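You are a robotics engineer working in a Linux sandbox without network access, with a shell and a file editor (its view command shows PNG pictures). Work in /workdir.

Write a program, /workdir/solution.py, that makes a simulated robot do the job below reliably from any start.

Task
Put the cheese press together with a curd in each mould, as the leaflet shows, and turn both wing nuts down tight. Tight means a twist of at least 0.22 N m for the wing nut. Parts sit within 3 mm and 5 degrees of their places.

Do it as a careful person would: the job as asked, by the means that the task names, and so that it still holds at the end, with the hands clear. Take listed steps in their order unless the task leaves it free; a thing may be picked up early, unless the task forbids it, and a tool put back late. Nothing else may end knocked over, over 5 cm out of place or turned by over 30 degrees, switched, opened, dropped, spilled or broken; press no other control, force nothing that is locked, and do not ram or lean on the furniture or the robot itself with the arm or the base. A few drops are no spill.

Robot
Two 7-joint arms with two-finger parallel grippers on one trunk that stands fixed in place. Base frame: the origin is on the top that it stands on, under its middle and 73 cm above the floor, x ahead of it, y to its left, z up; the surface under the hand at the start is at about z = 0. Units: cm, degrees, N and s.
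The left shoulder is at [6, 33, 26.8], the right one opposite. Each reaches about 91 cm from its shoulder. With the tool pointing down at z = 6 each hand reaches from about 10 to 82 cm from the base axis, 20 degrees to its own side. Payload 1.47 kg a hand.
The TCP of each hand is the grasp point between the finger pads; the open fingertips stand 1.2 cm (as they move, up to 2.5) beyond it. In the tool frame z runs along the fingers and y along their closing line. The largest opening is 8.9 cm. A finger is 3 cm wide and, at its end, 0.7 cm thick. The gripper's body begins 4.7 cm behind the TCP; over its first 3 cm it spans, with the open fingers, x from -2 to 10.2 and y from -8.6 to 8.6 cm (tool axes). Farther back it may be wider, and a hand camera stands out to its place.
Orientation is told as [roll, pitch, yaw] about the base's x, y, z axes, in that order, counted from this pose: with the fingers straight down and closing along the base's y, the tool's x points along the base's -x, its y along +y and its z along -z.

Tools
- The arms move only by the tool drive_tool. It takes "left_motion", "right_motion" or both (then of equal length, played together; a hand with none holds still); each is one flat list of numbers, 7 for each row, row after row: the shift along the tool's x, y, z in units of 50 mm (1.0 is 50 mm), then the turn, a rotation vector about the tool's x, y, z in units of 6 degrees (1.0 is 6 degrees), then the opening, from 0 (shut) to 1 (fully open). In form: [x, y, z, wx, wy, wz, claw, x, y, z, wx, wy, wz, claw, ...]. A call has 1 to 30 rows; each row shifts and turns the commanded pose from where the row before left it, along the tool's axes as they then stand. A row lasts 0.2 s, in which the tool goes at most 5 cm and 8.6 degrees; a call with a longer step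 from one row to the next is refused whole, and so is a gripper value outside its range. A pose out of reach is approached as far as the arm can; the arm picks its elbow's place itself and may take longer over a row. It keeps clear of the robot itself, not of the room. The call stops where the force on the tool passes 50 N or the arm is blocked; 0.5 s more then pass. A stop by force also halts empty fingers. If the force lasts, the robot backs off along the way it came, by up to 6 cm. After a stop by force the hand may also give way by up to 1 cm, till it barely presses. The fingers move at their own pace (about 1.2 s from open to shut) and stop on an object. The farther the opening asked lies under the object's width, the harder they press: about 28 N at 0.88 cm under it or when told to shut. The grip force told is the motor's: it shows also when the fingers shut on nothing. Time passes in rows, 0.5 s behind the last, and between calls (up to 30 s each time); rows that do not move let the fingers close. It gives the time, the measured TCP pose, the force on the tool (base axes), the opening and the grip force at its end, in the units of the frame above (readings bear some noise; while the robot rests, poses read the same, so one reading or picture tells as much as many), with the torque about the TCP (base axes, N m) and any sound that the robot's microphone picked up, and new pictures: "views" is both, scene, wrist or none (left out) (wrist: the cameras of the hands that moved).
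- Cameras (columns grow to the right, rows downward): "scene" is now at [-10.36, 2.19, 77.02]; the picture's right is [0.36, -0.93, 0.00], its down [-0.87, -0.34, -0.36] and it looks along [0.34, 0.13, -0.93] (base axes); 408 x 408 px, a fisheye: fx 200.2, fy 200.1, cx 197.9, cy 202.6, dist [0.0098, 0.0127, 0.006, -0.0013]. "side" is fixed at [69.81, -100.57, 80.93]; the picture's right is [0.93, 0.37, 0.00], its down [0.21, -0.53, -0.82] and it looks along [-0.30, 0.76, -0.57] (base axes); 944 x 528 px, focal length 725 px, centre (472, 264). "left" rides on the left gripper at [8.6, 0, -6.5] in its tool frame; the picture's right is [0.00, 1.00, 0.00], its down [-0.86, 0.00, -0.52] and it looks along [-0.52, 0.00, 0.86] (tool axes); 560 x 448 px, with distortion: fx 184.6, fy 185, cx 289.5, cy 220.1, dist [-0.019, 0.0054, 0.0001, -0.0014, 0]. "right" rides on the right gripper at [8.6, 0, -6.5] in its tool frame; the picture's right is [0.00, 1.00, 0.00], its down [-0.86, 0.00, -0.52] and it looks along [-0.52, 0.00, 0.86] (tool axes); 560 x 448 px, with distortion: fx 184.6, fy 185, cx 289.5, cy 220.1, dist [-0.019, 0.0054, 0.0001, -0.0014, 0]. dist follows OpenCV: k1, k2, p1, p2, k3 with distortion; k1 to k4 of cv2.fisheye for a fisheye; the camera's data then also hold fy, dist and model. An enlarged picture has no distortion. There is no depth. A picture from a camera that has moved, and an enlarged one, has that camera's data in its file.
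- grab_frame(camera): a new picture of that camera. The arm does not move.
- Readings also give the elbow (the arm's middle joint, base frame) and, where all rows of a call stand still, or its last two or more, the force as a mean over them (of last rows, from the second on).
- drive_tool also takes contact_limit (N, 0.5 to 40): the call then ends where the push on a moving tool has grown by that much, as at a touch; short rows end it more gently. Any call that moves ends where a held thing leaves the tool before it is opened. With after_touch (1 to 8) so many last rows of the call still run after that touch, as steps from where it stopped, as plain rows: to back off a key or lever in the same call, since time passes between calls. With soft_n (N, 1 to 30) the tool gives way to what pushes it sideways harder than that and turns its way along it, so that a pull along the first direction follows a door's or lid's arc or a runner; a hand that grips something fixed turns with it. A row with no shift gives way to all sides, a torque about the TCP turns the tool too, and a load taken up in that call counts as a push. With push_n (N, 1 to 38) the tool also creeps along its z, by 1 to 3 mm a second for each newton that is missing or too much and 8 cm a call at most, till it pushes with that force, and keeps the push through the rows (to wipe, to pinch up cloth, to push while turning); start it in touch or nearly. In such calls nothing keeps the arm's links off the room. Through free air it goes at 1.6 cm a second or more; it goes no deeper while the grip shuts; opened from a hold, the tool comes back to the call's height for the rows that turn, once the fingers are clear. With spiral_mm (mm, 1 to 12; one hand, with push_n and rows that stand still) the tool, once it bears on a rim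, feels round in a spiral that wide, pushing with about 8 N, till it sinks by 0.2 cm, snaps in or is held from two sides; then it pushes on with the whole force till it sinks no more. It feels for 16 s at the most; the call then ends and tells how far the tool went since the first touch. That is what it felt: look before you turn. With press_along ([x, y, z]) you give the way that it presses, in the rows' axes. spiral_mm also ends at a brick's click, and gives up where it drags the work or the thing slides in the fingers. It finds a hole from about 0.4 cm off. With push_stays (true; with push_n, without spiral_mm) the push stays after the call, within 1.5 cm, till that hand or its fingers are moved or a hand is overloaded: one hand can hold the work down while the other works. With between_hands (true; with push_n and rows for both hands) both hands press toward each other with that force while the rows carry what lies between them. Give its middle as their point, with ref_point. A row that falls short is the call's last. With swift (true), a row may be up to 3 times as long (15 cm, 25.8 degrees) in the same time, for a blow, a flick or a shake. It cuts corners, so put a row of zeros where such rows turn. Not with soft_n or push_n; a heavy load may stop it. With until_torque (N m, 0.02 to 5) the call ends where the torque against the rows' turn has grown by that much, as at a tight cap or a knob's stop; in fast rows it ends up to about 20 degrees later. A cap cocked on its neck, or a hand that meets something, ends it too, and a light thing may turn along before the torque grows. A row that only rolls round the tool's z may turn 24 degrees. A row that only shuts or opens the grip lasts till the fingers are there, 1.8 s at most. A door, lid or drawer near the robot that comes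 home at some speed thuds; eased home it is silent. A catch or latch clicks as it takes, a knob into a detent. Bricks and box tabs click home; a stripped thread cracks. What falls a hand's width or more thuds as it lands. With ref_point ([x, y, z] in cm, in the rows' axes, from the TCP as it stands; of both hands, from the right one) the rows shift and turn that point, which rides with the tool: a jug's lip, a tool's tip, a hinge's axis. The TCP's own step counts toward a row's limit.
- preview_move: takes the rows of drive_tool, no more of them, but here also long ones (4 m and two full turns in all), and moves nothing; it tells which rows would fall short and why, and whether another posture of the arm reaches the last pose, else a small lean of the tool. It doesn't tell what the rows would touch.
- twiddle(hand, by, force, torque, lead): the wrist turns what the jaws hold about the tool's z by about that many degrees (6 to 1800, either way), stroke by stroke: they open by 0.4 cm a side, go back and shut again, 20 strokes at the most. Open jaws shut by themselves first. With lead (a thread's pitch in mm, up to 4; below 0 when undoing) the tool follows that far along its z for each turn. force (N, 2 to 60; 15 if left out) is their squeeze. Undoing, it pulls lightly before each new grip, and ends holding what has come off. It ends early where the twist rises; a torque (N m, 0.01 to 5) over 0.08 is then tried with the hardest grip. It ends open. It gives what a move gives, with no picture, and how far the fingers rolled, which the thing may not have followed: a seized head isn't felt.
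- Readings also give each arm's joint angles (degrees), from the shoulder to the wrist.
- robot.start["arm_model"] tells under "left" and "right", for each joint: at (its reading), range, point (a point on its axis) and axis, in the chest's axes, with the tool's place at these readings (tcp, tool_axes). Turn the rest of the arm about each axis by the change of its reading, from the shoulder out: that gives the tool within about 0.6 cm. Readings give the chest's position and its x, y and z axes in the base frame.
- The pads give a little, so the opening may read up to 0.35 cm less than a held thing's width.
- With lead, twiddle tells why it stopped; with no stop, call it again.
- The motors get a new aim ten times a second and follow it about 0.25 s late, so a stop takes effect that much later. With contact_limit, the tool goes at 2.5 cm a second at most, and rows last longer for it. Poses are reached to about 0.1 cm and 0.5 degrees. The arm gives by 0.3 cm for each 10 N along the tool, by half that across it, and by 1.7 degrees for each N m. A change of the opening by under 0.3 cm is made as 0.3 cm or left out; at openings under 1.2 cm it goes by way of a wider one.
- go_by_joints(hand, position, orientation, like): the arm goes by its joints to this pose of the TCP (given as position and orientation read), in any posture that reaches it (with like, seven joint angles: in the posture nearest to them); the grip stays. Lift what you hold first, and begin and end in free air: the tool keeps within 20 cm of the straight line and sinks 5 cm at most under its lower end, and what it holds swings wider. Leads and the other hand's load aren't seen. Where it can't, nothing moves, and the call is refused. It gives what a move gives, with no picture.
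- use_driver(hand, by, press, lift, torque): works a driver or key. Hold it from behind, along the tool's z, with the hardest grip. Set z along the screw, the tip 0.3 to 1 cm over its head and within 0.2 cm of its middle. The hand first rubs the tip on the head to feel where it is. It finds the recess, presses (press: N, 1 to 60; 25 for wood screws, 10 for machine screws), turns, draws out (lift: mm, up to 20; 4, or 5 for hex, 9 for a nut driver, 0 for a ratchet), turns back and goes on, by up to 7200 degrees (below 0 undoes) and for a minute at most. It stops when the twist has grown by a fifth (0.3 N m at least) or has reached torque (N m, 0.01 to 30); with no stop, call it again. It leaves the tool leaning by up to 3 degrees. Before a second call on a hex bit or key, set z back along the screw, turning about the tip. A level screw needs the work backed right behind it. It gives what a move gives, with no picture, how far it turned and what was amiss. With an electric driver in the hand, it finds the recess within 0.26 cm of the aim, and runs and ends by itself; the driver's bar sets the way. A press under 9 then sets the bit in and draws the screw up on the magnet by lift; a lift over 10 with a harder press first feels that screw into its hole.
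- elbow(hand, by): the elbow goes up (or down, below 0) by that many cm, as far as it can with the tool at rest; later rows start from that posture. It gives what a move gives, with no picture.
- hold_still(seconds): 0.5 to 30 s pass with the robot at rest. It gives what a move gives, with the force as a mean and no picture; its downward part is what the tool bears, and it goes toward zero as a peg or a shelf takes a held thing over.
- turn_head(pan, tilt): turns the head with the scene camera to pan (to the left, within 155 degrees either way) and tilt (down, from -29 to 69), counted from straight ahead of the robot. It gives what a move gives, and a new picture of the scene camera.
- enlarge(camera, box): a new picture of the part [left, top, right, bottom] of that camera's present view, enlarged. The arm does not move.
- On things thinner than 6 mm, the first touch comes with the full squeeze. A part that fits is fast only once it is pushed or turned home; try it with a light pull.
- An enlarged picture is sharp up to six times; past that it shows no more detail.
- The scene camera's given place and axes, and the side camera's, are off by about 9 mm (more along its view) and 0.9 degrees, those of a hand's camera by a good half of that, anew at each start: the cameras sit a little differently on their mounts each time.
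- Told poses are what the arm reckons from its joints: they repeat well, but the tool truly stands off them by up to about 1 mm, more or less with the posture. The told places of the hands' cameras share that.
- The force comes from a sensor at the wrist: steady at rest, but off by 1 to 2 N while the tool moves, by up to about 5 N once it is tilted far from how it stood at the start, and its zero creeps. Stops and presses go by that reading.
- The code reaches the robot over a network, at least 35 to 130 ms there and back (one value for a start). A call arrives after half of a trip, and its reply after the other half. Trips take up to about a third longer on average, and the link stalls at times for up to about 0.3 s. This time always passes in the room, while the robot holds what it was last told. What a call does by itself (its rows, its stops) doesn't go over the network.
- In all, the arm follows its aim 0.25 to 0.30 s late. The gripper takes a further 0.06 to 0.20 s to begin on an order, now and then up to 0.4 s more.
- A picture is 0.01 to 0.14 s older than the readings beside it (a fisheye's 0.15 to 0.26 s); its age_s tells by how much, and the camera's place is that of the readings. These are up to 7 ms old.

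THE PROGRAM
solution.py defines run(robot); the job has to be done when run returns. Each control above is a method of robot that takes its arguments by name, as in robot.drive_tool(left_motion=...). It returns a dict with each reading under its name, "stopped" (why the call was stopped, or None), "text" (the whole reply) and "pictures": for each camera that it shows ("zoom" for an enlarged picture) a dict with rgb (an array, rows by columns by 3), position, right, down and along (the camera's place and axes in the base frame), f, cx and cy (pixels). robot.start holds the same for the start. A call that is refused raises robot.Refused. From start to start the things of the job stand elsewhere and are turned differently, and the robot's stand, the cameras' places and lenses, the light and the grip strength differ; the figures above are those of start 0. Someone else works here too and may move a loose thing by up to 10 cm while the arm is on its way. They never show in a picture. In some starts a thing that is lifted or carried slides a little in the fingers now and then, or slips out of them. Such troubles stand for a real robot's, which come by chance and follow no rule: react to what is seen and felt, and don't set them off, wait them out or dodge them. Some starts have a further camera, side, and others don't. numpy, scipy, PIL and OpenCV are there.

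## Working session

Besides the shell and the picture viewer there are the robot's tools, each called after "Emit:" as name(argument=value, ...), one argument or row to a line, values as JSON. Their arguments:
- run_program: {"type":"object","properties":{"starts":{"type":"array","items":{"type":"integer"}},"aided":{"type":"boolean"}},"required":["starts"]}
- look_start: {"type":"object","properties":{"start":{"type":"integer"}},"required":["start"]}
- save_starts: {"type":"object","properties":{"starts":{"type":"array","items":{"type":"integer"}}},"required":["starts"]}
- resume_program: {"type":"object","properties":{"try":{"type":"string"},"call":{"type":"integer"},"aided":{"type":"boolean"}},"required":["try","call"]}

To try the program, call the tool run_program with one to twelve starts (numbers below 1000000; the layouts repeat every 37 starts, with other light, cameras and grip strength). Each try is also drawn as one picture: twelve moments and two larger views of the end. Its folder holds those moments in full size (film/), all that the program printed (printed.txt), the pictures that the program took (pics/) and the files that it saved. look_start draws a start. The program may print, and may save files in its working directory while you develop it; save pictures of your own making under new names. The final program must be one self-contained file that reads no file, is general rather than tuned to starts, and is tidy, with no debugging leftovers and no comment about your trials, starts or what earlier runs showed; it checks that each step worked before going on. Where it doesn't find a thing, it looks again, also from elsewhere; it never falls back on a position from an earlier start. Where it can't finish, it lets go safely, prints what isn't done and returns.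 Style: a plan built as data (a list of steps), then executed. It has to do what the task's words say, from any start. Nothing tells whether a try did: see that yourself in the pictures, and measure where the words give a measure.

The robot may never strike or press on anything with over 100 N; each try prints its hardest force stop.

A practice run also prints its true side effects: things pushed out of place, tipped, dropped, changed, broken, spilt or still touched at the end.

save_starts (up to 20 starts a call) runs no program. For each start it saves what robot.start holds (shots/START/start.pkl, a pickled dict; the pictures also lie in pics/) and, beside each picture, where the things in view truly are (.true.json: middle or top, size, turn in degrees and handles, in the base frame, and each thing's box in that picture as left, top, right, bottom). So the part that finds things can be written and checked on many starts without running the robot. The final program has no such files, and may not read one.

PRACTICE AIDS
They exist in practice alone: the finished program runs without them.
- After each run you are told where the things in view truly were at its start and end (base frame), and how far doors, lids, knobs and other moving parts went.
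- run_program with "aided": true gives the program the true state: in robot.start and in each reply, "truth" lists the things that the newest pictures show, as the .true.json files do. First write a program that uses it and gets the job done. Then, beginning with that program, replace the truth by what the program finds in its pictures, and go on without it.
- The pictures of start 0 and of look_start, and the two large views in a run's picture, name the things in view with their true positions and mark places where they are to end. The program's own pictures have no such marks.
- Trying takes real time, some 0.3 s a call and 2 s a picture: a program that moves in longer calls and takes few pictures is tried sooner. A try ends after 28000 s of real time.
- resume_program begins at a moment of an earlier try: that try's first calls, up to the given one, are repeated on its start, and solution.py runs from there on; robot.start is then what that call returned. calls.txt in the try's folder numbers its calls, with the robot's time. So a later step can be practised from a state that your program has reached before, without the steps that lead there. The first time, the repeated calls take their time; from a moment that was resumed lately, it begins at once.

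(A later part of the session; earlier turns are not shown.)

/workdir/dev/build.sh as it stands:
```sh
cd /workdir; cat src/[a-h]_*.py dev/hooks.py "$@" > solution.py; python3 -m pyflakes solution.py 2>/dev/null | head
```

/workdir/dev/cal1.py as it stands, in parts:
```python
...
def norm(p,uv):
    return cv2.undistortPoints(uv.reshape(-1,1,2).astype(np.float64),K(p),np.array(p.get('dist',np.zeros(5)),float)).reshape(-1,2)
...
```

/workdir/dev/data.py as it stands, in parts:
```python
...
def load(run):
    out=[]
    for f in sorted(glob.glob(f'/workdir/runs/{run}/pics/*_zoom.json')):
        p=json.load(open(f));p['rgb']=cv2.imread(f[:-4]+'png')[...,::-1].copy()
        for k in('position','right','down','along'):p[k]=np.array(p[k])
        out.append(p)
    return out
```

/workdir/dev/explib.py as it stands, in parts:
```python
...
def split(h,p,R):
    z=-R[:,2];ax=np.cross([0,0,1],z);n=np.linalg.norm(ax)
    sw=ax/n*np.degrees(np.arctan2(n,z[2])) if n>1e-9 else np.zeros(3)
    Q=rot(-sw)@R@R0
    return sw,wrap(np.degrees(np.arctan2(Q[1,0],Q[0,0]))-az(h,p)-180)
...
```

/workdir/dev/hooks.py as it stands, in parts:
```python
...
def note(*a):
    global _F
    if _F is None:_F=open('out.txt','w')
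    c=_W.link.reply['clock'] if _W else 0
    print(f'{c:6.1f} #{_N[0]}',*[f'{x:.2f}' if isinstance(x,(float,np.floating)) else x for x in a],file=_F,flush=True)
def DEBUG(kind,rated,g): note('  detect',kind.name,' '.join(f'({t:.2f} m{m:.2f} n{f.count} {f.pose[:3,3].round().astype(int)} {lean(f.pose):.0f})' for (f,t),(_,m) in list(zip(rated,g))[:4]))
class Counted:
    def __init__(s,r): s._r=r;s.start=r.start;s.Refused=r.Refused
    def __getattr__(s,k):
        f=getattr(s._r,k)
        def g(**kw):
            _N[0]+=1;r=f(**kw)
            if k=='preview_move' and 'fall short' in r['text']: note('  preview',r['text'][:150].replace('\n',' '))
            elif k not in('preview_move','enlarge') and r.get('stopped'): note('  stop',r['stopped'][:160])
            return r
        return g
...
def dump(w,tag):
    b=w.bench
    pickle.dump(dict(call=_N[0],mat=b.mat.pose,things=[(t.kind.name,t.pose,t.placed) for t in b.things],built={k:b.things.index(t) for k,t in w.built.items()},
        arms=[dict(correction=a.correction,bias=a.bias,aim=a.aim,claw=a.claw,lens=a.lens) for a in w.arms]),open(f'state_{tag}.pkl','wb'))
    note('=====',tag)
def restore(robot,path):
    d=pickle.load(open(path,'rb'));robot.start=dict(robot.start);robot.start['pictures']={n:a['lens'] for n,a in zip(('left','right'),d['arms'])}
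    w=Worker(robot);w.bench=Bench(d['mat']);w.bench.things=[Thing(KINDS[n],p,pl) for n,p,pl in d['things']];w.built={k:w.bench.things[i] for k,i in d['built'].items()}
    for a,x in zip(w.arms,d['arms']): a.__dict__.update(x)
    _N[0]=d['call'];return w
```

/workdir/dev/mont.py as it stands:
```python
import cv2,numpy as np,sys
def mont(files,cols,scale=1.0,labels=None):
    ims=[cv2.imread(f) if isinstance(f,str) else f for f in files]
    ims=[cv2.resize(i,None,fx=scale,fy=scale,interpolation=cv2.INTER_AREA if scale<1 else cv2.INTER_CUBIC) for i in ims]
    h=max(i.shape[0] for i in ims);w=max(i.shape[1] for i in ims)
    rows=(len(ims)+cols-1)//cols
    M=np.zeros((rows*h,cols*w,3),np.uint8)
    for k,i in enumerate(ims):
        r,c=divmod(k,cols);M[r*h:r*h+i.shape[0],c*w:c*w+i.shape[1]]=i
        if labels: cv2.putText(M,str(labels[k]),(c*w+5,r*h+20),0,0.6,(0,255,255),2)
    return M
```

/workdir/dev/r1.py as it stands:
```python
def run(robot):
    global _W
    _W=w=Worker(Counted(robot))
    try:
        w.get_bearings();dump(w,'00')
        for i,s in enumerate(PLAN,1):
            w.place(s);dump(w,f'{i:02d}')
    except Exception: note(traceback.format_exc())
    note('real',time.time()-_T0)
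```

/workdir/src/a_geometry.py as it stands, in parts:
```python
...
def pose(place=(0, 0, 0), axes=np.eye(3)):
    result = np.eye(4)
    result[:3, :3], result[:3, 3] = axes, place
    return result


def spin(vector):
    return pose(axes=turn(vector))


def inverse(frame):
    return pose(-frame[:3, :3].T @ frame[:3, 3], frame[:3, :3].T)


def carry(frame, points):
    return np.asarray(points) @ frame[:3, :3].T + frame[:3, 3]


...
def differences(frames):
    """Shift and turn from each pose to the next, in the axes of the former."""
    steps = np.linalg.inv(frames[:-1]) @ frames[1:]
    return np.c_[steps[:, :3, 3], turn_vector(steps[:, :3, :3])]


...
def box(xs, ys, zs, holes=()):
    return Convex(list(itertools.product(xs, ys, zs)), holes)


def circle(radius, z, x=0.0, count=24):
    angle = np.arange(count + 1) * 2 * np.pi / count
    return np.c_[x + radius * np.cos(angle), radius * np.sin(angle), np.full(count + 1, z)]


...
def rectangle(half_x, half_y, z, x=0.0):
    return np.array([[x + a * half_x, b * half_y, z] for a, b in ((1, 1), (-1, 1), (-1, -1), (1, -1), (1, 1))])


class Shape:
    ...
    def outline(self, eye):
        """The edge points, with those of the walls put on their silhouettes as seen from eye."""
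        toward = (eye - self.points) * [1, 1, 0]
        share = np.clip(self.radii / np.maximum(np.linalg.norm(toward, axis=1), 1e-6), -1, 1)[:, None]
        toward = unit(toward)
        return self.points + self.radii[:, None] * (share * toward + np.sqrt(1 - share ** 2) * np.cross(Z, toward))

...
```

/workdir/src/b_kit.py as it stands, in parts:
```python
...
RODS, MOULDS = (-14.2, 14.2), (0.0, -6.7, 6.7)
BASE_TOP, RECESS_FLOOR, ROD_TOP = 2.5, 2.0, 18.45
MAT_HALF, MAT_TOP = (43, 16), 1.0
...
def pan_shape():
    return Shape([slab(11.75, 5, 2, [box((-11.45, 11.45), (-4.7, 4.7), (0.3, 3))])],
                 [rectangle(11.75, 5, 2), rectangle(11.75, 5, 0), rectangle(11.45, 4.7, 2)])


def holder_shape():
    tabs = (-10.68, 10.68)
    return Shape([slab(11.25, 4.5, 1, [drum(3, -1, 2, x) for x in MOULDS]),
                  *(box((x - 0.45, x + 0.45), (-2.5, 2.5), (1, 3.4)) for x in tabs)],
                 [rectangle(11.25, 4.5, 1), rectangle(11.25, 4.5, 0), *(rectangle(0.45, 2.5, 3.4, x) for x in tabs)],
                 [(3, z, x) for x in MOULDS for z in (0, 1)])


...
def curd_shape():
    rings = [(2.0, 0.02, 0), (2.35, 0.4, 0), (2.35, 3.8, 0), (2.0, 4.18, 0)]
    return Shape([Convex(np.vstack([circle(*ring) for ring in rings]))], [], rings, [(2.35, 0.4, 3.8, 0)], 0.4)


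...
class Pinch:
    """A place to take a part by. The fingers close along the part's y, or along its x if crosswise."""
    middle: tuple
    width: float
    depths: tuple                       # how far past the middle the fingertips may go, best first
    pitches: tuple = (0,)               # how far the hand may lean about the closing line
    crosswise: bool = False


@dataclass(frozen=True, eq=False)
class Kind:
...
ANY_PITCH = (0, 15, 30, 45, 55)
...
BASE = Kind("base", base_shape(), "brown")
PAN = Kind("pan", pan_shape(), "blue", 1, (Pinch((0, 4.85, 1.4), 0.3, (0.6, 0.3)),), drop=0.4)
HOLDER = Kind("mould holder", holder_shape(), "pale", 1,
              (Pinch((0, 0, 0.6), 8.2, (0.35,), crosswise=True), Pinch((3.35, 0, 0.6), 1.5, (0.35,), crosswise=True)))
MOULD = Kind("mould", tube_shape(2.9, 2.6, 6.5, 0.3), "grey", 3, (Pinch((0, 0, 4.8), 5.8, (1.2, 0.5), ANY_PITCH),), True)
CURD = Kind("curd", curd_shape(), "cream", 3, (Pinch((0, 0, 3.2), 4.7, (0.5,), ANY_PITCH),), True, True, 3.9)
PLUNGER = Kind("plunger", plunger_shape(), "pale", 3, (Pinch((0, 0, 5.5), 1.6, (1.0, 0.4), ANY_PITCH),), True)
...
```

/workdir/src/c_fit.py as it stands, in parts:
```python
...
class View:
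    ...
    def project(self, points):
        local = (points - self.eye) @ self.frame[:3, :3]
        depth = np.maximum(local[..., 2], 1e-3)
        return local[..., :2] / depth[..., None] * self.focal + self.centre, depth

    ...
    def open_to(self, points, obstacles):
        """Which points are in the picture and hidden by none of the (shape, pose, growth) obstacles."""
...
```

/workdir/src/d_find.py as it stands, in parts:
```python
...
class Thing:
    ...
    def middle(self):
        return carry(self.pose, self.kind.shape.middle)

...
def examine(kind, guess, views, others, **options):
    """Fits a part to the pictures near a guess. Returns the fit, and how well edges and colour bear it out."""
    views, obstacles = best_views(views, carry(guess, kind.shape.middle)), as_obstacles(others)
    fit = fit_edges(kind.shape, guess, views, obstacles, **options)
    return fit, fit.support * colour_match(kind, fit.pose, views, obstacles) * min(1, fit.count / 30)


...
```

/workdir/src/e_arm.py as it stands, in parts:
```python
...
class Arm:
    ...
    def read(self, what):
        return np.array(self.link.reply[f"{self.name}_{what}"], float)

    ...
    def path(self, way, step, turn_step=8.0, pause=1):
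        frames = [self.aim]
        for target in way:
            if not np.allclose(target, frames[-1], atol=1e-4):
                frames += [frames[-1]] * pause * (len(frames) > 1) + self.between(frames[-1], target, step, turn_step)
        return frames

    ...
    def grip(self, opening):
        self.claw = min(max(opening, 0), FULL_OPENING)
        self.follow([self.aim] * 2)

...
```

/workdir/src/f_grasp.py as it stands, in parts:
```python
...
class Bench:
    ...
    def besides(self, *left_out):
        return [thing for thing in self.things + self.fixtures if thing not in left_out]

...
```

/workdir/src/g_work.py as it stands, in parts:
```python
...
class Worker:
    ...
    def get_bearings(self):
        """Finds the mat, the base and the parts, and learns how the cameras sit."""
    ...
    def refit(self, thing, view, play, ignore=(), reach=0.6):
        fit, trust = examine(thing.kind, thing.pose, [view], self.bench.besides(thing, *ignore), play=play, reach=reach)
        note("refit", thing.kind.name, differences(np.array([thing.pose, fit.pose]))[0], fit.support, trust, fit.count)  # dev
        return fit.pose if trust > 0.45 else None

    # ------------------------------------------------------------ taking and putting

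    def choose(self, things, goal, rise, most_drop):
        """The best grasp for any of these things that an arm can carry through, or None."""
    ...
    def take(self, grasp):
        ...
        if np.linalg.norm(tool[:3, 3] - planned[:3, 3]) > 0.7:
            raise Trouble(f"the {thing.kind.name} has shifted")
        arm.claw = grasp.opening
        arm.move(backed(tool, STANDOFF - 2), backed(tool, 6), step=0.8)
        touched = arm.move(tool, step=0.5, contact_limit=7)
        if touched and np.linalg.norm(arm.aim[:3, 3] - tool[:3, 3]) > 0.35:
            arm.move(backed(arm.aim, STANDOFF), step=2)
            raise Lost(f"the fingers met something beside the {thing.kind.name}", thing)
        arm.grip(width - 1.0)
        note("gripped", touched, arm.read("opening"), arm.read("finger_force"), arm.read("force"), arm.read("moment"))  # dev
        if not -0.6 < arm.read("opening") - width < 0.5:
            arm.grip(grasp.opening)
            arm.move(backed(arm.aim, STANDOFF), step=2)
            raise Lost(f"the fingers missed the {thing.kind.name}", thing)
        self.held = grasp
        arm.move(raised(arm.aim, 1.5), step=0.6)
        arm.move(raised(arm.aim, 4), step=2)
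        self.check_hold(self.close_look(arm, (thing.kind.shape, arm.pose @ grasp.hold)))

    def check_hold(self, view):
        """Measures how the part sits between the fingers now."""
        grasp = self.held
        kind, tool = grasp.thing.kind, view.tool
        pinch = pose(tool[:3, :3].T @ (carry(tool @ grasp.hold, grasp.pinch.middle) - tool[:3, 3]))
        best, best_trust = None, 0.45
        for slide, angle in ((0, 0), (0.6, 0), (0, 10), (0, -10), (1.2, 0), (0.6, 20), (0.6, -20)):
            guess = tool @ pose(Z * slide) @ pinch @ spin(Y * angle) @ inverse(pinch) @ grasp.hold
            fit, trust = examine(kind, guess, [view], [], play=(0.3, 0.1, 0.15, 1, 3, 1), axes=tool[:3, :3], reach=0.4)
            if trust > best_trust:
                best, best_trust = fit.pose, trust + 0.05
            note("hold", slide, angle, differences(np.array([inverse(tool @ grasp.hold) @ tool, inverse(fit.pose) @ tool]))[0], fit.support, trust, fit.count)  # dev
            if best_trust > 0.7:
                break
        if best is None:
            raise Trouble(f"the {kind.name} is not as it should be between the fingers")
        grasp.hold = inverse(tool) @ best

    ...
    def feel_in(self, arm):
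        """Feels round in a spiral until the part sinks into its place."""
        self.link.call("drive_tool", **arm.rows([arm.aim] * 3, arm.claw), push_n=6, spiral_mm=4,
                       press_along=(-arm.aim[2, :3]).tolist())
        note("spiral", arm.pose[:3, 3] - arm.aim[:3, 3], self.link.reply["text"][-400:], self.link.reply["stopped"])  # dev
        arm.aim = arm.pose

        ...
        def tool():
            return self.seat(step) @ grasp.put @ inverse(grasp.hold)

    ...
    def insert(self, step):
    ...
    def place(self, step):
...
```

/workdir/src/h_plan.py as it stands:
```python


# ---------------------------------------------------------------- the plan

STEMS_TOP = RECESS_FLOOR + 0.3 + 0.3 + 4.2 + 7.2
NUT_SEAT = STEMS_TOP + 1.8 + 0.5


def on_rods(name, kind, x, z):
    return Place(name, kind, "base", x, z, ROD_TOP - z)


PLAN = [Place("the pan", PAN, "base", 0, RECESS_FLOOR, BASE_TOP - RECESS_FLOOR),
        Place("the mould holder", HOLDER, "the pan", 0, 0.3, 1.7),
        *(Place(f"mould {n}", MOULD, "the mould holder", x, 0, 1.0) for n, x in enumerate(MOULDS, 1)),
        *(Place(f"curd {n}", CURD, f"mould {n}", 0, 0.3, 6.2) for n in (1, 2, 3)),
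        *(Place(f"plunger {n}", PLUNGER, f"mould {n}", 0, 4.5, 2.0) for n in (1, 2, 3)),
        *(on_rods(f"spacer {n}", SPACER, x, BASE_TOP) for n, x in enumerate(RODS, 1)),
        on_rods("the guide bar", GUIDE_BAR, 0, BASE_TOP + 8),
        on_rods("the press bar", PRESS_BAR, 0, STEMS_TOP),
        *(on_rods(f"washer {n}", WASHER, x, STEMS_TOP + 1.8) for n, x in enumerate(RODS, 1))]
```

```bash
cd /workdir; python3 - <<'E'
import re
p='src/b_kit.py';s=open(p).read()
s=s.replace("BASE_TOP, RECESS_FLOOR, ROD_TOP = 2.5, 2.0, 18.45","BASE_TOP, RECESS_FLOOR, ROD_TOP = 2.5, 2.1, 18.45")
open(p,'w').write(s)
p='src/g_work.py';s=open(p).read()
s=s.replace("""        fit, trust = examine(thing.kind, thing.pose, [view], self.bench.besides(thing, *ignore), play=play, reach=reach)
        note("refit", thing.kind.name, differences(np.array([thing.pose, fit.pose]))[0], fit.support, trust, fit.count)  # dev
        return fit.pose if trust > 0.45 else None
""","""        fit, trust = examine(thing.kind, thing.pose, [view], self.bench.besides(thing, *ignore), play=play, reach=reach)
        note("refit", thing.kind.name, differences(np.array([thing.pose, fit.pose]))[0], fit.support, trust, fit.count)  # dev
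        SHOW(view, thing.kind, fit.pose)  # dev
        if thing.placed and fit.count < 20:
            return thing.pose
        return fit.pose if fit.support * trust > 0.4 ** 2 else None
""")
s=s.replace("best, best_trust = None, 0.45","best, best_trust = None, 0.38")
s=s.replace("""            if trust > best_trust:
                best, best_trust = fit.pose, trust + 0.05
""","""            trust = np.sqrt(trust * fit.support)
            if trust > best_trust:
                best, best_trust = fit.pose, trust + 0.05
""")
s=s.replace("""            if best_trust > 0.7:
                break
        if best is None:
""","""            if best_trust > 0.65:
                break
        SHOW(view, kind, tool @ grasp.hold if best is None else best)  # dev
        if best is None:
""")
open(p,'w').write(s)
p='dev/hooks.py';s=open(p).read()
s=s.replace("class Counted:","""_S={}
def SHOW(view,kind,fr):
    im=_S.get(id(view))
    if im is None or im[0] is not view: _S.clear();im=_S[id(view)]=(view,view.rgb[...,::-1].copy(),_N[0])
    sh=kind.shape;P=carry(fr,sh.outline(carry(inverse(fr),view.eye)));ok=view.open_to(P,[(sh,fr,-.03)])
    for u in view.project(P[ok])[0]: cv2.circle(im[1],tuple(np.round(u*16).astype(int).tolist()),14,(255,0,255),-1,cv2.LINE_AA,4)
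    cv2.imwrite(f'ov_{im[2]:04d}.jpg',im[1])
_TRUTH={}
def truth_of(w,thing):
    T=[t for t in _TRUTH.get('now',[]) if np.linalg.norm(np.array(t['centre'])-thing.middle)<1.5 and t['name'].split()[-1][:4] in thing.kind.name+' round']
    note('  truth',thing.middle,[(t['name'],t['centre'],t['foot_top_z'],t['tilt'],t['yaw']) for t in T])
class Counted:""")
s=s.replace("""            _N[0]+=1;r=f(**kw)
""","""            _N[0]+=1;r=f(**kw)
            if r.get('truth'): _TRUTH['now']=r['truth']['things'] if isinstance(r['truth'],dict) else r['truth']
""")
s=s.replace("note('  stop',r['stopped'][:160])","note('  stop',r['stopped'][:70])")
s=s.replace("dict(call=_N[0],","dict(call=_N[0],tag=tag,key=KEY(w.link.reply),")
s=s.replace("def restore(robot,path):\n    d=pickle.load(open(path,'rb'));","""def KEY(r): return np.r_[r['left_joint angles'],r['right_joint angles'],r['left_position'],r['right_position'],r['clock']/10]
def find_state(robot):
    import glob
    if robot.start['clock']<1: return None
    best=min(((np.abs(d['key']-KEY(robot.start)).max(),i,d) for i,f in enumerate(sorted(glob.glob('/workdir/runs/*/state_*.pkl'))[::-1][:400]) for d in [pickle.load(open(f,'rb'))] if 'key' in d),key=lambda e:e[:2])
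    note('resume',best[0],best[2]['tag']);return best[2]
def restore(robot,d):
    """)
s=s.replace("lens=a.lens)","lens={**a.lens,'rgb':np.zeros(a.lens['rgb'].shape[:2]+(0,),np.uint8)})")
s=s.replace("w=Worker(robot);w.bench","robot.start['pictures']={n:{**p,'rgb':np.zeros(p['rgb'].shape[:2]+(3,),np.uint8)} for n,p in robot.start['pictures'].items()};w=Worker(robot);w.bench")
open(p,'w').write(s)
open('dev/r1.py','w').write('''def run(robot):
    global _W
    robot=Counted(robot);d=find_state(robot)
    _W=w=restore(robot,d) if d else Worker(robot)
    try:
        if not d: w.get_bearings();dump(w,'00')
        for i,s in enumerate(PLAN,1):
            if s.name in w.built: continue
            w.place(s);truth_of(w,w.built[s.name]);dump(w,f'{i:02d}')
    except Exception: note(traceback.format_exc()[-700:])
    note('real',time.time()-_T0)
''')
E
bash dev/build.sh dev/r1.py
```

```text
(no output)
```

Emit:
run_program(
  starts=[0,27],
  aided=true,
)

```text
start 0: the program ran to its end; ended at 270 s after 174 calls; force stops 0; side effects: none; picture: runs/011_start0/film.png
truly, at the start (base frame, cm): blue whey pan middle [26.0, 34.5, 2.0], turned -90.0 degrees; mould holder middle [38.8, 34.5, 2.7], turned -90.0 degrees; cheese mould middle [15.6, -9.0, 3.3], turned 92.0 degrees; curd round middle [31.7, -17.9, 3.1], turned 167.0 degrees; wooden plunger middle [39.7, -20.2, 4.6], turned -93.0 degrees; cheese mould middle [24.3, -23.2, 4.3], turned -91.0 degrees; curd round middle [33.2, -26.5, 3.1], turned -90.0 degrees; wooden plunger middle [41.5, -26.5, 4.6], turned -90.0 degrees; cheese mould middle [20.6, -35.1, 4.3], turned -96.0 degrees; curd round middle [33.2, -35.0, 3.1], turned -90.0 degrees; wooden plunger middle [53.9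, -33.9, 4.1], turned 77.0 degrees; pale guide bar middle [23.5, 4.0, 1.7], turned -90.0 degrees; dark press bar middle [48.6, -3.7, 1.9], turned 82.0 degrees; red spacer middle [50.4, 33.4, 5.0], turned -134.0 degrees; thick washer middle [48.0, 43.0, 2.1], turned -90.0 degrees; red spacer middle [48.0, 25.5, 5.0], turned -90.0 degrees
truly, at the end (base frame, cm): blue whey pan middle [35.4, 4.0, 4.1], turned -90.0 degrees; mould holder middle [35.4, 4.1, 5.2], turned -90.0 degrees; cheese mould middle [35.4, 4.0, 6.8], turned 99.0 degrees; curd round middle [31.8, -18.0, 3.1], turned 166.0 degrees; wooden plunger middle [39.7, -20.2, 4.6], turned -93.0 degrees; cheese mould middle [35.3, -2.7, 6.8], turned -87.0 degrees; curd round middle [33.2, -26.5, 3.1], turned -90.0 degrees; wooden plunger middle [41.5, -26.5, 4.6], turned -90.0 degrees; cheese mould middle [35.3, 10.7, 6.8], turned -78.0 degrees; curd round middle [33.2, -35.0, 3.1], turned -90.0 degrees; wooden plunger middle [54.0, -33.9, 4.1], turned 77.0 degrees; pale guide bar middle [23.5, 4.0, 1.7], turned -90.0 degrees; dark press bar middle [48.6, -3.7, 1.9], turned 82.0 degrees; red spacer middle [50.4, 33.4, 5.0], turned -134.0 degrees; thick washer middle [48.0, 43.0, 2.1], turned -90.0 degrees; red spacer middle [48.0, 25.5, 5.0], turned -90.0 degrees

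start 27: the program ran to its end; ended at 254 s after 172 calls; force stops 0; side effects: none; picture: runs/011_start27/film.png
truly, at the start (base frame, cm): blue whey pan middle [26.0, 4.5, 2.0], turned -90.0 degrees; mould holder middle [38.8, 4.5, 2.7], turned -90.0 degrees; cheese mould middle [15.0, -43.6, 3.3], turned 118.0 degrees; curd round middle [33.2, -48.0, 3.1], turned -90.0 degrees; wooden plunger middle [41.5, -48.0, 4.6], turned -90.0 degrees; cheese mould middle [13.8, -58.5, 3.3], turned -124.0 degrees; curd round middle [31.4, -55.7, 3.1], turned -49.0 degrees; wooden plunger middle [41.5, -56.5, 4.6], turned -90.0 degrees; cheese mould middle [24.5, -65.0, 4.3], turned -90.0 degrees; curd round middle [33.2, -65.0, 3.1], turned -90.0 degrees; wooden plunger middle [50.7, -70.6, 4.2], turned 149.0 degrees; pale guide bar middle [24.0, -27.3, 1.7], turned -93.0 degrees; dark press bar middle [47.5, -26.0, 1.9], turned -90.0 degrees; red spacer middle [50.0, -0.3, 5.0], turned -67.0 degrees; thick washer middle [48.0, 13.0, 2.1], turned -90.0 degrees; red spacer middle [49.5, -6.8, 5.0], turned 171.0 degrees
truly, at the end (base frame, cm): blue whey pan middle [35.6, -25.9, 4.1], turned -90.0 degrees; mould holder middle [35.7, -25.8, 5.2], turned -90.0 degrees; cheese mould middle [35.9, -19.1, 6.8], turned 170.0 degrees; curd round middle [33.2, -48.0, 3.1], turned -90.0 degrees; wooden plunger middle [41.5, -48.0, 4.6], turned -90.0 degrees; cheese mould middle [35.7, -32.6, 6.8], turned -125.0 degrees; curd round middle [31.4, -55.7, 3.1], turned -49.0 degrees; wooden plunger middle [41.5, -56.5, 4.6], turned -90.0 degrees; cheese mould middle [35.8, -25.9, 6.8], turned -89.0 degrees; curd round middle [33.2, -65.1, 3.1], turned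 -89.0 degrees; wooden plunger middle [50.8, -70.6, 4.2], turned 149.0 degrees; pale guide bar middle [24.0, -27.3, 1.7], turned -93.0 degrees; dark press bar middle [47.5, -26.0, 1.9], turned -90.0 degrees; red spacer middle [50.0, -0.3, 5.0], turned -67.0 degrees; thick washer middle [48.0, 13.0, 2.1], turned -90.0 degrees; red spacer middle [49.5, -6.8, 5.0], turned 171.0 degrees
```

```bash
cd /workdir; for s in 0 27; do echo "--- $s"; grep -v "  detect\|things" runs/011_start$s/out.txt | cut -c1-200; done
```

```text
--- 0
  83.9 #64 level left [35.44  4.07  1.12] [-0.27  0.12  0.48]
  83.9 #64 level right [35.54  4.02  1.09] [-0.26  0.21  0.24]
  83.9 #64 ===== 00
 116.9 #69 grasp left pan 0.71 [24.85  3.62  4.25 -0.   -0.   86.47] [ 44.91 -40.12   6.35  -0.    -0.   130.26] [ 0.   -4.85  3.25] 2.10 0.00
 119.3 #72 refit pan [ 0.02  0.01 -0.11 -0.   -0.    0.  ] 0.87 0.86 246
 126.1 #75 gripped False 0.29 25.2 [ 0.2 -0.4  0.2] [0.06 0.   0.01]
 128.5 #78 hold 0 0 [-0.1   0.01 -0.09  0.56  0.26  0.14] 0.82 0.81 140
 133.2 #81 hold 0 0 [ 0.14  0.02 -0.02  0.19 -0.27 -0.17] 0.83 0.82 135
 133.2 #81 refit base [-0.   -0.05  0.   -0.    0.   -0.01] 0.92 0.59 48
 134.6 #83   stop stopped in row 8 (left hand): the force on the tool changed by as much
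 137.0 #83 lower True -0.10 [0.8 0.  1.2] [0.02 0.06 0.03]
 140.7 #87 refit pan [-0.09 -0.11 -0.1  -0.33  0.08 -0.13] 0.93 0.91 245
 140.7 #87   truth [35.34  4.14  4.1 ] [('blue whey pan', [35.4, 4.0, 4.1], [3.1, 5.1], 0, -90.0)]
 140.7 #87 ===== 01
 140.7 #88 grasp left mould holder 2.99 [33.06  8.54  3.75  0.    0.   -8.47] [ 38.88 -41.01   6.15   0.    -0.    41.01] [0.   3.35 2.75] 3.30 0.00
 145.2 #91 refit mould holder [-0.01 -0.07  0.04  0.   -0.   -0.04] 0.83 0.71 376
 152.3 #94 gripped False 1.08 16.0 [ 0.5 -0.1  0.4] [0.02 0.04 0.03]
 154.6 #97 hold 0 0 [-0.07  0.01  0.02  0.01  0.06 -0.02] 0.66 0.61 288
 159.3 #100 hold 0 0 [ 0.04  0.02 -0.05  0.52 -0.31  0.29] 0.65 0.54 288
 159.3 #100 hold 0.60 0 [ 0.09 -0.05 -0.14  0.03 -2.94  0.04] 0.58 0.48 289
 159.3 #100 hold 0 10 [ 0.05  0.05 -0.08  0.82 -0.76  0.41] 0.65 0.54 288
 159.3 #100 hold 0 -10 [ 0.05  0.01 -0.08  0.59 -0.02  0.32] 0.66 0.56 288
 159.3 #100 hold 1.20 0 [ 0.03 -0.   -1.14  0.08  0.09  0.08] 0.36 0.27 312
 159.3 #100 hold 0.60 20 [  0.96  -0.17  -0.5   -0.01 -20.19   0.01] 0.32 0.23 291
 159.3 #100 hold 0.60 -20 [-0.62 -0.08 -0.68 -0.59 20.47 -0.08] 0.41 0.35 306
 159.3 #100 refit pan [ 0.01  0.06 -0.06 -0.    0.    0.05] 0.79 0.76 159
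 160.6 #102   stop stopped in row 12 (left hand): the force on the tool changed by as muc
 163.6 #102 lower True 0.13 [-0.2 -0.2  0.3] [ 0.03 -0.03  0.  ]
 167.4 #106 refit mould holder [-0.    0.08  0.01  1.67 -0.03 -0.04] 0.78 0.55 231
 167.4 #106   truth [35.32  4.12  5.1 ] [('mould holder', [35.4, 4.1, 5.2], [3.5, 6.9], 0, -90.0)]
 167.4 #106 ===== 02
 167.4 #107 grasp left mould 0.02 [ 43.09 -77.04   5.72  -0.     0.    10.86] [ 41.15 -44.57   9.12   0.    -0.   -15.42] [0.   0.   5.72] 7.60 0.00
 171.9 #110 refit mould [ 0.11  0.06 -0.04 -0.   -0.   -0.  ] 0.90 0.85 139
 178.4 #113 gripped False 5.72 23.0 [0.  0.  0.3] [ 0.02 -0.03  0.01]
 180.8 #116 hold 0 0 [-0.1  -0.   -0.07  0.09  0.26  0.  ] 0.92 0.91 121
 184.0 #119 hold 0 0 [-0.   -0.   -0.    0.05 -0.03  0.  ] 0.92 0.83 121
 184.0 #119 refit mould holder [ 0.   -0.05  0.08  0.    0.   -0.37] 0.88 0.81 133
 185.4 #121   stop stopped in row 11 (left hand): the force on the tool changed by as muc
 188.3 #121 lower True 0.01 [-0.2 -0.2  0.6] [ 0.01 -0.01  0.  ]
 191.8 #125 refit mould [-0.08  0.05  0.02 -0.03  0.25 -0.  ] 0.95 0.82 115
 191.8 #125   truth [35.37  4.03  6.65] [('cheese mould', [35.4, 4.0, 6.8], [3.5, 10.0], 0, 99.0)]
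 191.8 #125 ===== 03
 197.1 #128 grasp right mould 0.01 [20.81 28.05  6.72  0.    0.   27.61] [42.26 46.05  9.12  0.   -0.   13.6 ] [0.   0.   5.72] 7.60 0.00
 201.7 #131 refit mould [-0.03 -0.06 -0.04  0.   -0.    0.  ] 0.88 0.86 140
 208.4 #134 gripped False 5.8 25.3 [-0.2  0.8  0.3] [-0.13  0.   -0.02]
 210.8 #137 hold 0 0 [ 0.02  0.03 -0.07  0.24  0.09  0.  ] 0.92 0.92 132
 215.6 #140 hold 0 0 [ 0.   -0.   -0.    0.12  0.    0.  ] 0.85 0.83 132
 215.6 #140 refit mould holder [ 0.  0.  0.  0.  0. -0.] 0.00 0.00 0
 216.9 #142   stop stopped in row 11 (right hand): the force on the tool changed by as mu
 220.1 #142 lower True 0.01 [-0.2  0.5  1.1] [-0.07 -0.02  0.  ]
 224.6 #146 refit mould [-0.    0.07  0.04  0.13  0.09  0.  ] 0.85 0.83 114
 224.6 #146   truth [35.4  -2.61  6.65] [('cheese mould', [35.3, -2.7, 6.8], [3.5, 10.0], 0, -87.0)]
 224.6 #146 ===== 04
 224.6 #147 grasp right mould 2.57 [ 14.93  -9.04   6.69  14.63   3.33 111.86] [52.67 55.9   9.09 13.04  7.42 63.75] [-1.24  0.    5.56] 7.60 0.00
 228.2 #150 refit mould [-0.02  0.07 -0.02 -0.    0.   -0.  ] 0.89 0.87 132
 234.7 #153 gripped False 5.68 22.1 [-0.2  0.6  0.6] [-0.02 -0.01  0.  ]
 237.0 #156 hold 0 0 [-0.08  0.05 -0.07  1.12  0.55  0.31] 0.90 0.89 126
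 243.9 #159 hold 0 0 [-0.    0.    0.01  0.03 -0.11  0.01] 0.92 0.91 126
 243.9 #159 refit mould holder [ 0.09 -0.04  0.03 -0.   -0.    0.19] 0.82 0.60 72
 245.3 #161   stop stopped in row 11 (right hand): the force on the tool changed by as mu
 248.4 #161 lower True 0.04 [-0.3  0.4  0.8] [-0.07 -0.05 -0.02]
 252.9 #165 refit mould [ 0.01 -0.17  0.05 -0.02  0.24 -0.  ] 0.91 0.83 116
 252.9 #165   truth [35.29 10.82  6.65] [('cheese mould', [35.3, 10.7, 6.8], [3.5, 10.0], 0, -78.0)]
 252.9 #165 ===== 05
 252.9 #166 grasp right curd 1.57 [29.86 30.37  5.99  0.   -0.   -2.15] [ 47.26  51.58   8.71   0.    -0.   -21.93] [0.   0.   5.01] 6.50 3.75
 260.4 #169 refit curd [ 0.06  0.   -0.02  0.    0.   -0.  ] 0.86 0.84 102
 266.9 #172 gripped False 3.93 5.6 [0.  0.3 0.9] [-0.01 -0.01 -0.03]
 269.7 #174 Traceback (most recent call last):
  File "solution.py", line 1474, in run
    w.place(s);truth_of(w,w.built[s.name]);dump(w,f'{i:02d}')
    ~~~~~~~^^^
  File "solution.py", line 1380, in place
    self.take(grasp)
    ~~~~~~~~~^^^^^^^
  File "solution.py", line 1250, in take
    raise Lost(f"the fingers missed the {thing.kind.name}", thing)
<run_path>.Lost: the fingers missed the curd

 269.7 #174 real 299.35
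--- 27
  78.2 #64 level left [ 35.39 -26.02   1.24] [-0.42  0.13 -0.85]
  78.2 #64 level right [ 35.54 -25.92   1.  ] [-0.38  0.2   0.15]
  78.2 #64 ===== 00
  78.2 #65 grasp right pan 0.35 [44.92 56.51  4.25  0.    0.   33.43] [35.04 11.59  6.35  0.   -0.   78.58] [ 0.   -4.85  3.25] 2.10 0.00
 100.0 #68 refit pan [-0.23  0.17 -0.09  0.    0.    0.02] 0.97 0.95 242
 106.7 #71 gripped False 0.27 25.6 [0.3 0.  0.6] [-0.16  0.05  0.  ]
 109.1 #74 hold 0 0 [-0.07 -0.03 -0.2   1.47 -1.45  0.39] 0.53 0.51 143
 109.1 #74 hold 0.60 0 [-0.06 -0.07 -0.65  0.07  0.7   0.27] 0.84 0.83 142
 114.1 #77 hold 0 0 [ 0.37  0.06 -0.22  1.97 -1.2   0.1 ] 0.61 0.60 162
 114.1 #77 hold 0.60 0 [ 0.21  0.01 -0.59  0.5  -0.3  -0.05] 0.84 0.83 164
 114.1 #77 refit base [ 0.    0.14  0.01  0.    0.   -0.09] 0.89 0.67 59
 117.4 #79 lower False -0.14 [ 0.2 -0.1 -1.1] [-0.06  0.03  0.01]
 121.1 #83 refit pan [-0.18  0.07 -0.11 -0.34 -0.08  0.13] 0.96 0.94 244
 121.1 #83   truth [ 35.68 -25.8    4.1 ] [('blue whey pan', [35.6, -26.0, 4.1], [3.1, 5.1], 0, -90.0)]
 121.1 #83 ===== 01
 121.1 #84 grasp right mould holder 1.54 [ 49.71  48.86   2.72   0.     0.   -48.94] [ 30.55  13.64   5.12   0.    -0.   -13.43] [0.   0.   1.72] 8.90 0.00
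 126.0 #87 refit mould holder [-0.09  0.24  0.05 -0.   -0.    0.02] 0.87 0.76 375
 132.9 #90 gripped False 7.75 27.5 [ 0.4 -0.1  0.3] [-0.14  0.05 -0.02]
 135.4 #93 hold 0 0 [-0.18 -0.08 -0.21 -0.38 -0.6  -0.19] 0.64 0.59 300
 135.4 #93 hold 0.60 0 [-0.11 -0.05 -0.33  0.61  0.14  0.32] 0.68 0.62 298
 135.4 #93 hold 0 10 [ 0.2   0.04 -0.02 -0.35 -5.8  -0.12] 0.34 0.30 295
 135.4 #93 hold 0 -10 [-0.28 -0.04  0.09  0.25  5.94  0.11] 0.48 0.45 298
 135.4 #93 hold 1.20 0 [ 0.33 -0.05 -1.21 -0.43 -6.09 -0.15] 0.42 0.36 308
 135.4 #93 hold 0.60 20 [  0.02  -0.07  -0.36   0.03 -20.71   0.03] 0.26 0.21 292
 135.4 #93 hold 0.60 -20 [-0.55 -0.04 -0.42 -0.28 22.62 -0.02] 0.44 0.41 312
 140.4 #96 hold 0 0 [ 0.05  0.   -0.08  0.74  0.61  0.44] 0.67 0.62 297
 140.4 #96 refit pan [ 0.13  0.11 -0.06 -0.    0.    0.  ] 0.81 0.78 150
 141.7 #98 hold 0 0 [-0.    0.07 -0.01  1.03 -0.92  0.5 ] 0.67 0.62 299
 141.7 #98 refit pan [-0.11 -0.   -0.01 -0.    0.   -0.01] 0.77 0.75 99
 142.7 #100   stop stopped in row 9 (right hand): the force on the tool changed by as muc
 145.1 #100 lower True 1.27 [ 0.1 -1.1 -0.8] [ 0.13  0.03 -0.01]
 145.1 #101   stop stopped in row 2 (right hand): it sank and bears again, or is held fro
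 148.0 #101 spiral [-0.01 -0.11 -1.1 ]  -33.09, 56.59]
right joints allow a turn about the tool's z of: [170.0, -200.0]
the right tool went since the first touch: [0.05, -0.12, -0.95]
chest position: [-0.02, 0.0, 26.79]
chest axes: [[1.0, 0.0, 0.0], [0.0, 1.0, 0.0], [0.0, 0.0, 1.0]]
head pan, tilt: [-39.1, 58.4]
stopped in row 2 (right hand): it sank and bears again, or is held from two sides; the commanded pose is now the measured one stopped in row 2 (right hand): it sank and bears again, or is held from tw
 148.0 #102   stop stopped in row 3 (right hand): the force on the tool changed by as muc
 149.1 #102 lower True 0.17 [0.1 0.  0.6] [ 0.24 -0.01  0.08]
 153.0 #106 refit mould holder [ 0.02  0.09  0.01  1.55 -0.08 -0.65] 0.80 0.71 238
 153.0 #106   truth [ 35.71 -25.8    5.1 ] [('mould holder', [35.7, -25.8, 5.2], [3.5, 6.9], 0, -90.0)]
 153.0 #106 ===== 02
 153.0 #107 grasp right mould 0.01 [ 36.94 -59.86   6.72  -0.     0.    43.62] [ 30.57  13.63   9.12   0.    -0.   -29.08] [0.   0.   5.72] 7.60 0.00
 158.3 #110 refit mould [ 0.08 -0.02 -0.06  0.    0.   -0.  ] 0.90 0.88 139
 165.5 #113 gripped False 5.64 27.3 [ 0.4 -0.2  0.2] [0.06 0.08 0.  ]
 168.0 #116 hold 0 0 [ 0.05 -0.08 -0.05 -0.03  0.47 -0.  ] 0.91 0.90 113
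 173.1 #119 hold 0 0 [ 0.    0.   -0.01 -0.03 -0.05 -0.  ] 0.90 0.86 113
 173.1 #119 refit mould holder [-0.02 -0.06  0.1   0.    0.    0.02] 0.83 0.73 147
 174.6 #121   stop stopped in row 11 (right hand): the force on the tool changed by as mu
 177.7 #121 lower True -0.02 [ 0.1 -0.7  1. ] [0.11 0.07 0.  ]
 181.4 #125 refit mould [-0.16 -0.01  0.05 -0.03  0.08  0.  ] 0.94 0.89 113
 181.4 #125   truth [ 35.93 -25.85   6.65] [('cheese mould', [35.8, -25.9, 6.8], [3.5, 10.0], 0, -89.0)]
 181.4 #125 ===== 03
 181.4 #126 grasp right mould 0.02 [ 26.63 -72.94   5.72  -0.     0.    13.38] [ 29.72   0.93   9.12   0.    -0.   -61.36] [0.   0.   5.72] 7.60 0.00
 186.2 #129 refit mould [-0.08 -0.05 -0.06  0.   -0.   -0.  ] 0.93 0.86 139
 192.8 #132 gripped False 5.75 24.9 [ 0.6 -0.5 -0.1] [0.04 0.12 0.  ]
 195.3 #135 hold 0 0 [-0.06 -0.08 -0.2  -0.16  0.24 -0.  ] 0.92 0.89 131
 200.1 #138 hold 0 0 [-0.   -0.   -0.    0.01 -0.04  0.  ] 0.89 0.84 131
 200.1 #138 refit mould holder [-0.07 -0.03  0.02  0.    0.   -0.22] 0.82 0.77 80
 201.5 #140   stop stopped in row 11 (right hand): the force on the tool changed by as mu
 204.6 #140 lower True -0.00 [ 0.3 -0.4  0.6] [0.07 0.08 0.01]
 208.4 #144 refit mould [-0.05  0.01  0.02 -0.09  0.21  0.  ] 0.95 0.81 113
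 208.4 #144   truth [ 35.73 -32.63   6.65] [('cheese mould', [35.7, -32.6, 6.8], [3.5, 10.0], 0, -125.0)]
 208.4 #144 ===== 04
 208.4 #145 grasp right mould 2.62 [ 13.99 -50.31   5.69  13.71  -6.08 116.39] [32.93 24.4   9.09 13.07  7.35 94.95] [-1.24  0.    5.56] 7.60 0.00
 213.0 #148 refit mould [ 0.    0.12 -0.04 -0.   -0.    0.  ] 0.88 0.87 132
 219.7 #151 gripped False 5.72 23.6 [ 1.  -0.4  0.1] [0.05 0.13 0.06]
 222.2 #154 hold 0 0 [-0.   -0.09  0.02 -0.14  0.15 -0.04] 0.94 0.93 127
 226.5 #157 hold 0 0 [-0.   -0.    0.01  0.   -0.07  0.  ] 0.92 0.91 127
 226.5 #157 refit mould holder [ 0.31  0.07  0.02 -0.   -0.   -0.05] 0.88 0.84 64
 227.9 #159   stop stopped in row 11 (right hand): the force on the tool changed by as mu
 230.9 #159 lower True 0.03 [ 1.4 -0.3  1.2] [0.04 0.15 0.05]
 234.6 #163 refit mould [ 0.07  0.05  0.07 -0.06  0.05 -0.  ] 0.91 0.80 121
 234.6 #163   truth [ 35.89 -18.91   6.65] [('cheese mould', [35.9, -19.1, 6.8], [3.5, 10.0], 0, 170.0)]
 234.6 #163 ===== 05
 234.6 #164 grasp right curd 1.51 [ 42.   -49.51   5.99  -0.     0.    35.27] [ 30.77  13.44   8.71   0.    -0.   -28.87] [0.   0.   5.01] 6.50 3.75
 243.7 #167 refit curd [ 0.07 -0.05 -0.02  0.    0.   -0.  ] 0.89 0.76 101
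 251.1 #170 gripped False 3.83 4.5 [ 1.2 -0.4  2.2] [ 0.09  0.17 -0.01]
 254.0 #172 Traceback (most recent call last):
  File "solution.py", line 1474, in run
    w.place(s);truth_of(w,w.built[s.name]);dump(w,f'{i:02d}')
    ~~~~~~~^^^
  File "solution.py", line 1380, in place
    self.take(grasp)
    ~~~~~~~~~^^^^^^^
  File "solution.py", line 1250, in take
    raise Lost(f"the fingers missed the {thing.kind.name}", thing)
<run_path>.Lost: the fingers missed the curd

 254.0 #172 real 299.54
```

```bash
cd /workdir; cat > dev/ovs.py <<'E'
import sys,glob,cv2;sys.path.insert(0,'/workdir/dev')
from mont import mont
# usage: ovs.py cols scale run:call,call ...
cols=int(sys.argv[1]);sc=float(sys.argv[2]);F=[];L=[]
for a in sys.argv[3:]:
    r,c=a.split(':');fs=sorted(glob.glob(f'/workdir/runs/{r}/ov_*.jpg'))
    if '-' in c: lo,hi=map(int,c.split('-'));fs=[f for f in fs if lo<=int(f[-8:-4])<=hi]
    else: fs=[f for f in fs if int(f[-8:-4]) in map(int,c.split(','))]
    F+=fs;L+=[r[:3]+'_'+r.split('start')[-1]+' '+f[-8:-4] for f in fs]
cv2.imwrite('/tmp/m.jpg',mont(F,cols,sc,L),[1,88])
E
python3 dev/ovs.py 3 1 011_start27:68,74,77,93,96,106
```

```text
(no output)
```

View /tmp/m.jpg

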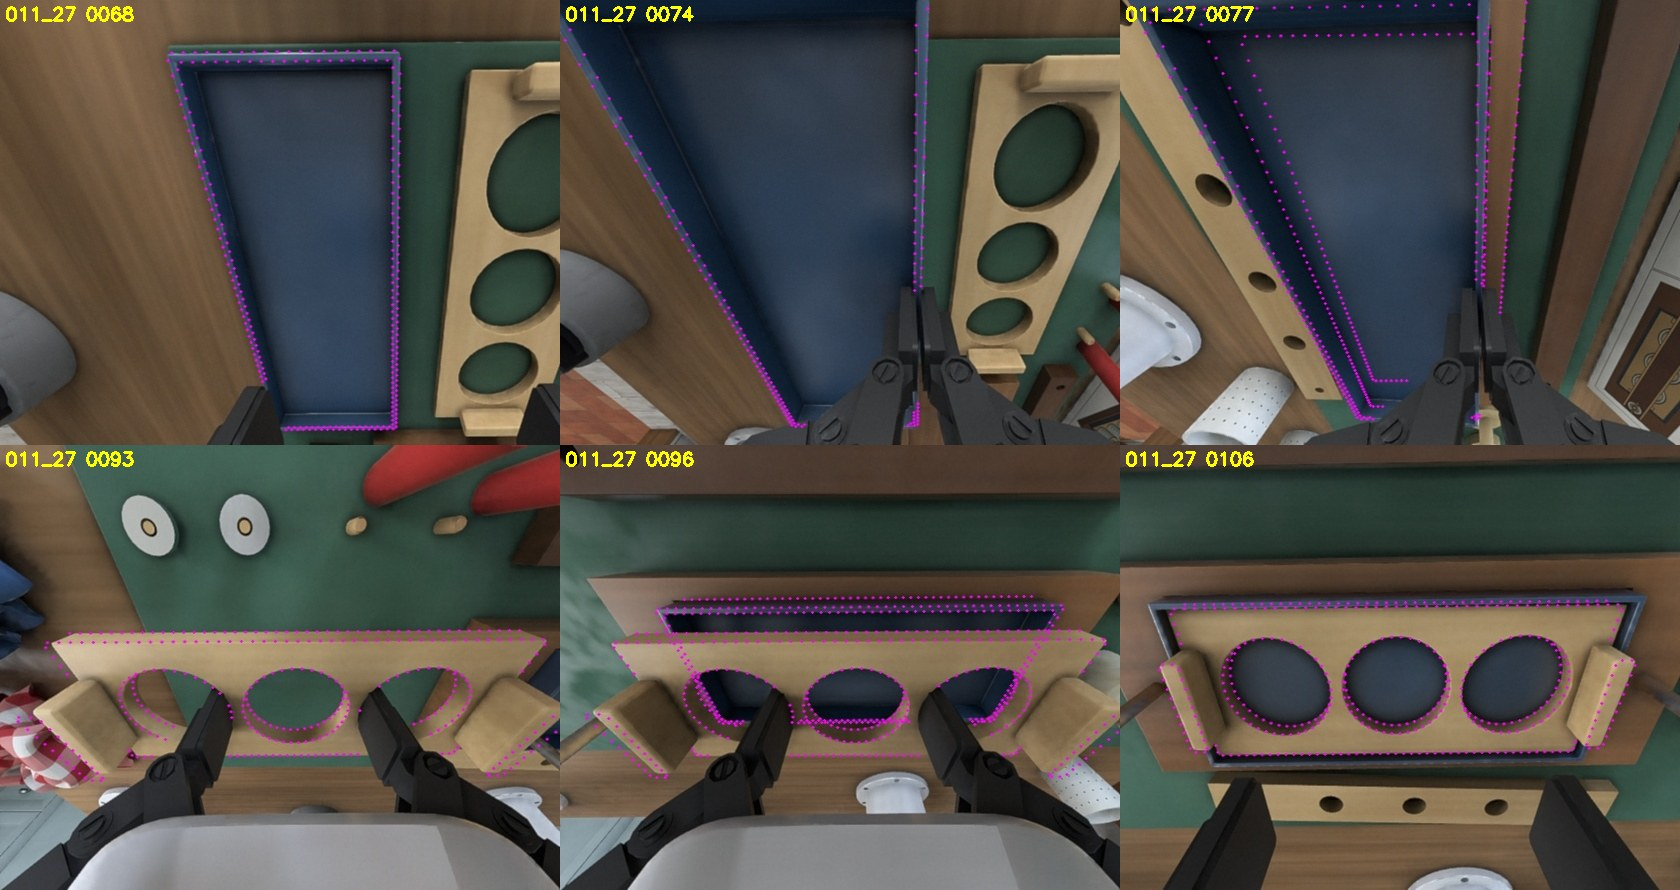

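```bash
cd /workdir; python3 - <<'E'
p='src/b_kit.py';s=open(p).read()
s=s.replace("box((-11.45, 11.45), (-4.7, 4.7), (0.3, 3))","box((-11.45, 11.45), (-4.7, 4.7), (PAN_FLOOR, 3))")
s=s.replace("BASE_TOP, RECESS_FLOOR, ROD_TOP = 2.5, 2.1, 18.45","BASE_TOP, RECESS_FLOOR, ROD_TOP, PAN_FLOOR = 2.5, 2.1, 18.45, 0.4")
s=s.replace("*(rectangle(0.45, 2.5, 3.4, x) for x in tabs)","*(rectangle(0.4, 2.45, 3.3, x) for x in tabs)")
s=s.replace("""    crosswise: bool = False

""","""    crosswise: bool = False
    squeeze: float = 1.0                # how far under the width the fingers are told to close

""")
s=s.replace("(Pinch((0, 4.85, 1.4), 0.3, (0.6, 0.3)),)","(Pinch((0, 4.85, 1.4), 0.3, (0.75, 0.4)),)")
s=s.replace("""CURD = Kind("curd", curd_shape(), "cream", 3, (Pinch((0, 0, 3.2), 4.7, (0.5,), ANY_PITCH),), True, True, 3.9)""",
"""CURD = Kind("curd", curd_shape(), "cream", 3, (Pinch((0, 0, 3.2), 4.7, (0.5,), ANY_PITCH, squeeze=0.65),),
            True, True, 3.9)""")
s=s.replace("Pinch((0, 0, 0.6), 8.2, (0.35,), crosswise=True), Pinch((3.35, 0, 0.6), 1.5, (0.35,), crosswise=True)","Pinch((0, 0, 0.6), 8.0, (0.3,), crosswise=True), Pinch((3.35, 0, 0.6), 1.3, (0.3,), crosswise=True)")
open(p,'w').write(s)
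p='src/h_plan.py';s=open(p).read()
s=s.replace("RECESS_FLOOR + 0.3 + 0.3","RECESS_FLOOR + PAN_FLOOR + 0.3").replace('"the pan", 0, 0.3, 1.7)','"the pan", 0, PAN_FLOOR, 2 - PAN_FLOOR)')
open(p,'w').write(s)
p='src/g_work.py';s=open(p).read()
s=s.replace("arm.grip(width - 1.0)","arm.grip(width - grasp.pinch.squeeze)")
s=s.replace("""        if not -0.6 < arm.read("opening") - width < 0.5:""","""        if not self.holding(grasp):""")
s=s.replace('''    def check_hold(self, view):''','''    def holding(self, grasp):
        """Whether the fingers press on something of the right width."""
        opening, pinch = grasp.arm.read("opening"), grasp.pinch
        return max(0.12, pinch.width - 0.75) < opening < pinch.width + 0.5 and grasp.arm.read("finger_force") > 1

    def check_hold(self, view):''')
old=s[s.index("        for slide, angle in ((0, 0), (0.6, 0)"):s.index("            trust = np.sqrt(trust")]
new='''        sag = -4 * np.sign(pinch[1, 3] - carry(grasp.hold, kind.shape.middle)[1]) * (abs(grasp.pinch.middle[1]) > 1)
        for slide, sags, angle in ((0, 0, 0), (0, -1, 0), (0.5, 0, 0), (0, 0, 10), (0, 0, -10), (1, 0, 0), (0.5, 0, 20), (0.5, 0, -20)):
            guess = tool @ pose(Z * slide) @ pinch @ spin((sags * sag, angle, 0)) @ inverse(pinch) @ grasp.hold
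            fit, trust = examine(kind, guess, [view], [], play=(0.2, 0.1, 0.1, 0.7 + abs(sag), 3, 1), axes=tool[:3, :3], reach=0.4)
'''
s=s.replace(old,new)
s=s.replace("""note("hold", slide, angle, differences(np.array([inverse(tool @ grasp.hold) @ tool, inverse(fit.pose) @ tool]))[0], fit.support, trust, fit.count)""",
"""note("hold", slide, sags, angle, differences(np.array([pinch, inverse(tool) @ fit.pose @ inverse(grasp.hold) @ pinch]))[0], fit.support, trust, fit.count, grasp.arm.read("opening"), grasp.arm.read("finger_force"))""")
s=s.replace("""self.link.reply["text"][-400:], self.link.reply["stopped"])""","""self.link.reply["stopped"])""")
open(p,'w').write(s)
E
bash dev/build.sh dev/r1.py
```

```text
(no output)
```

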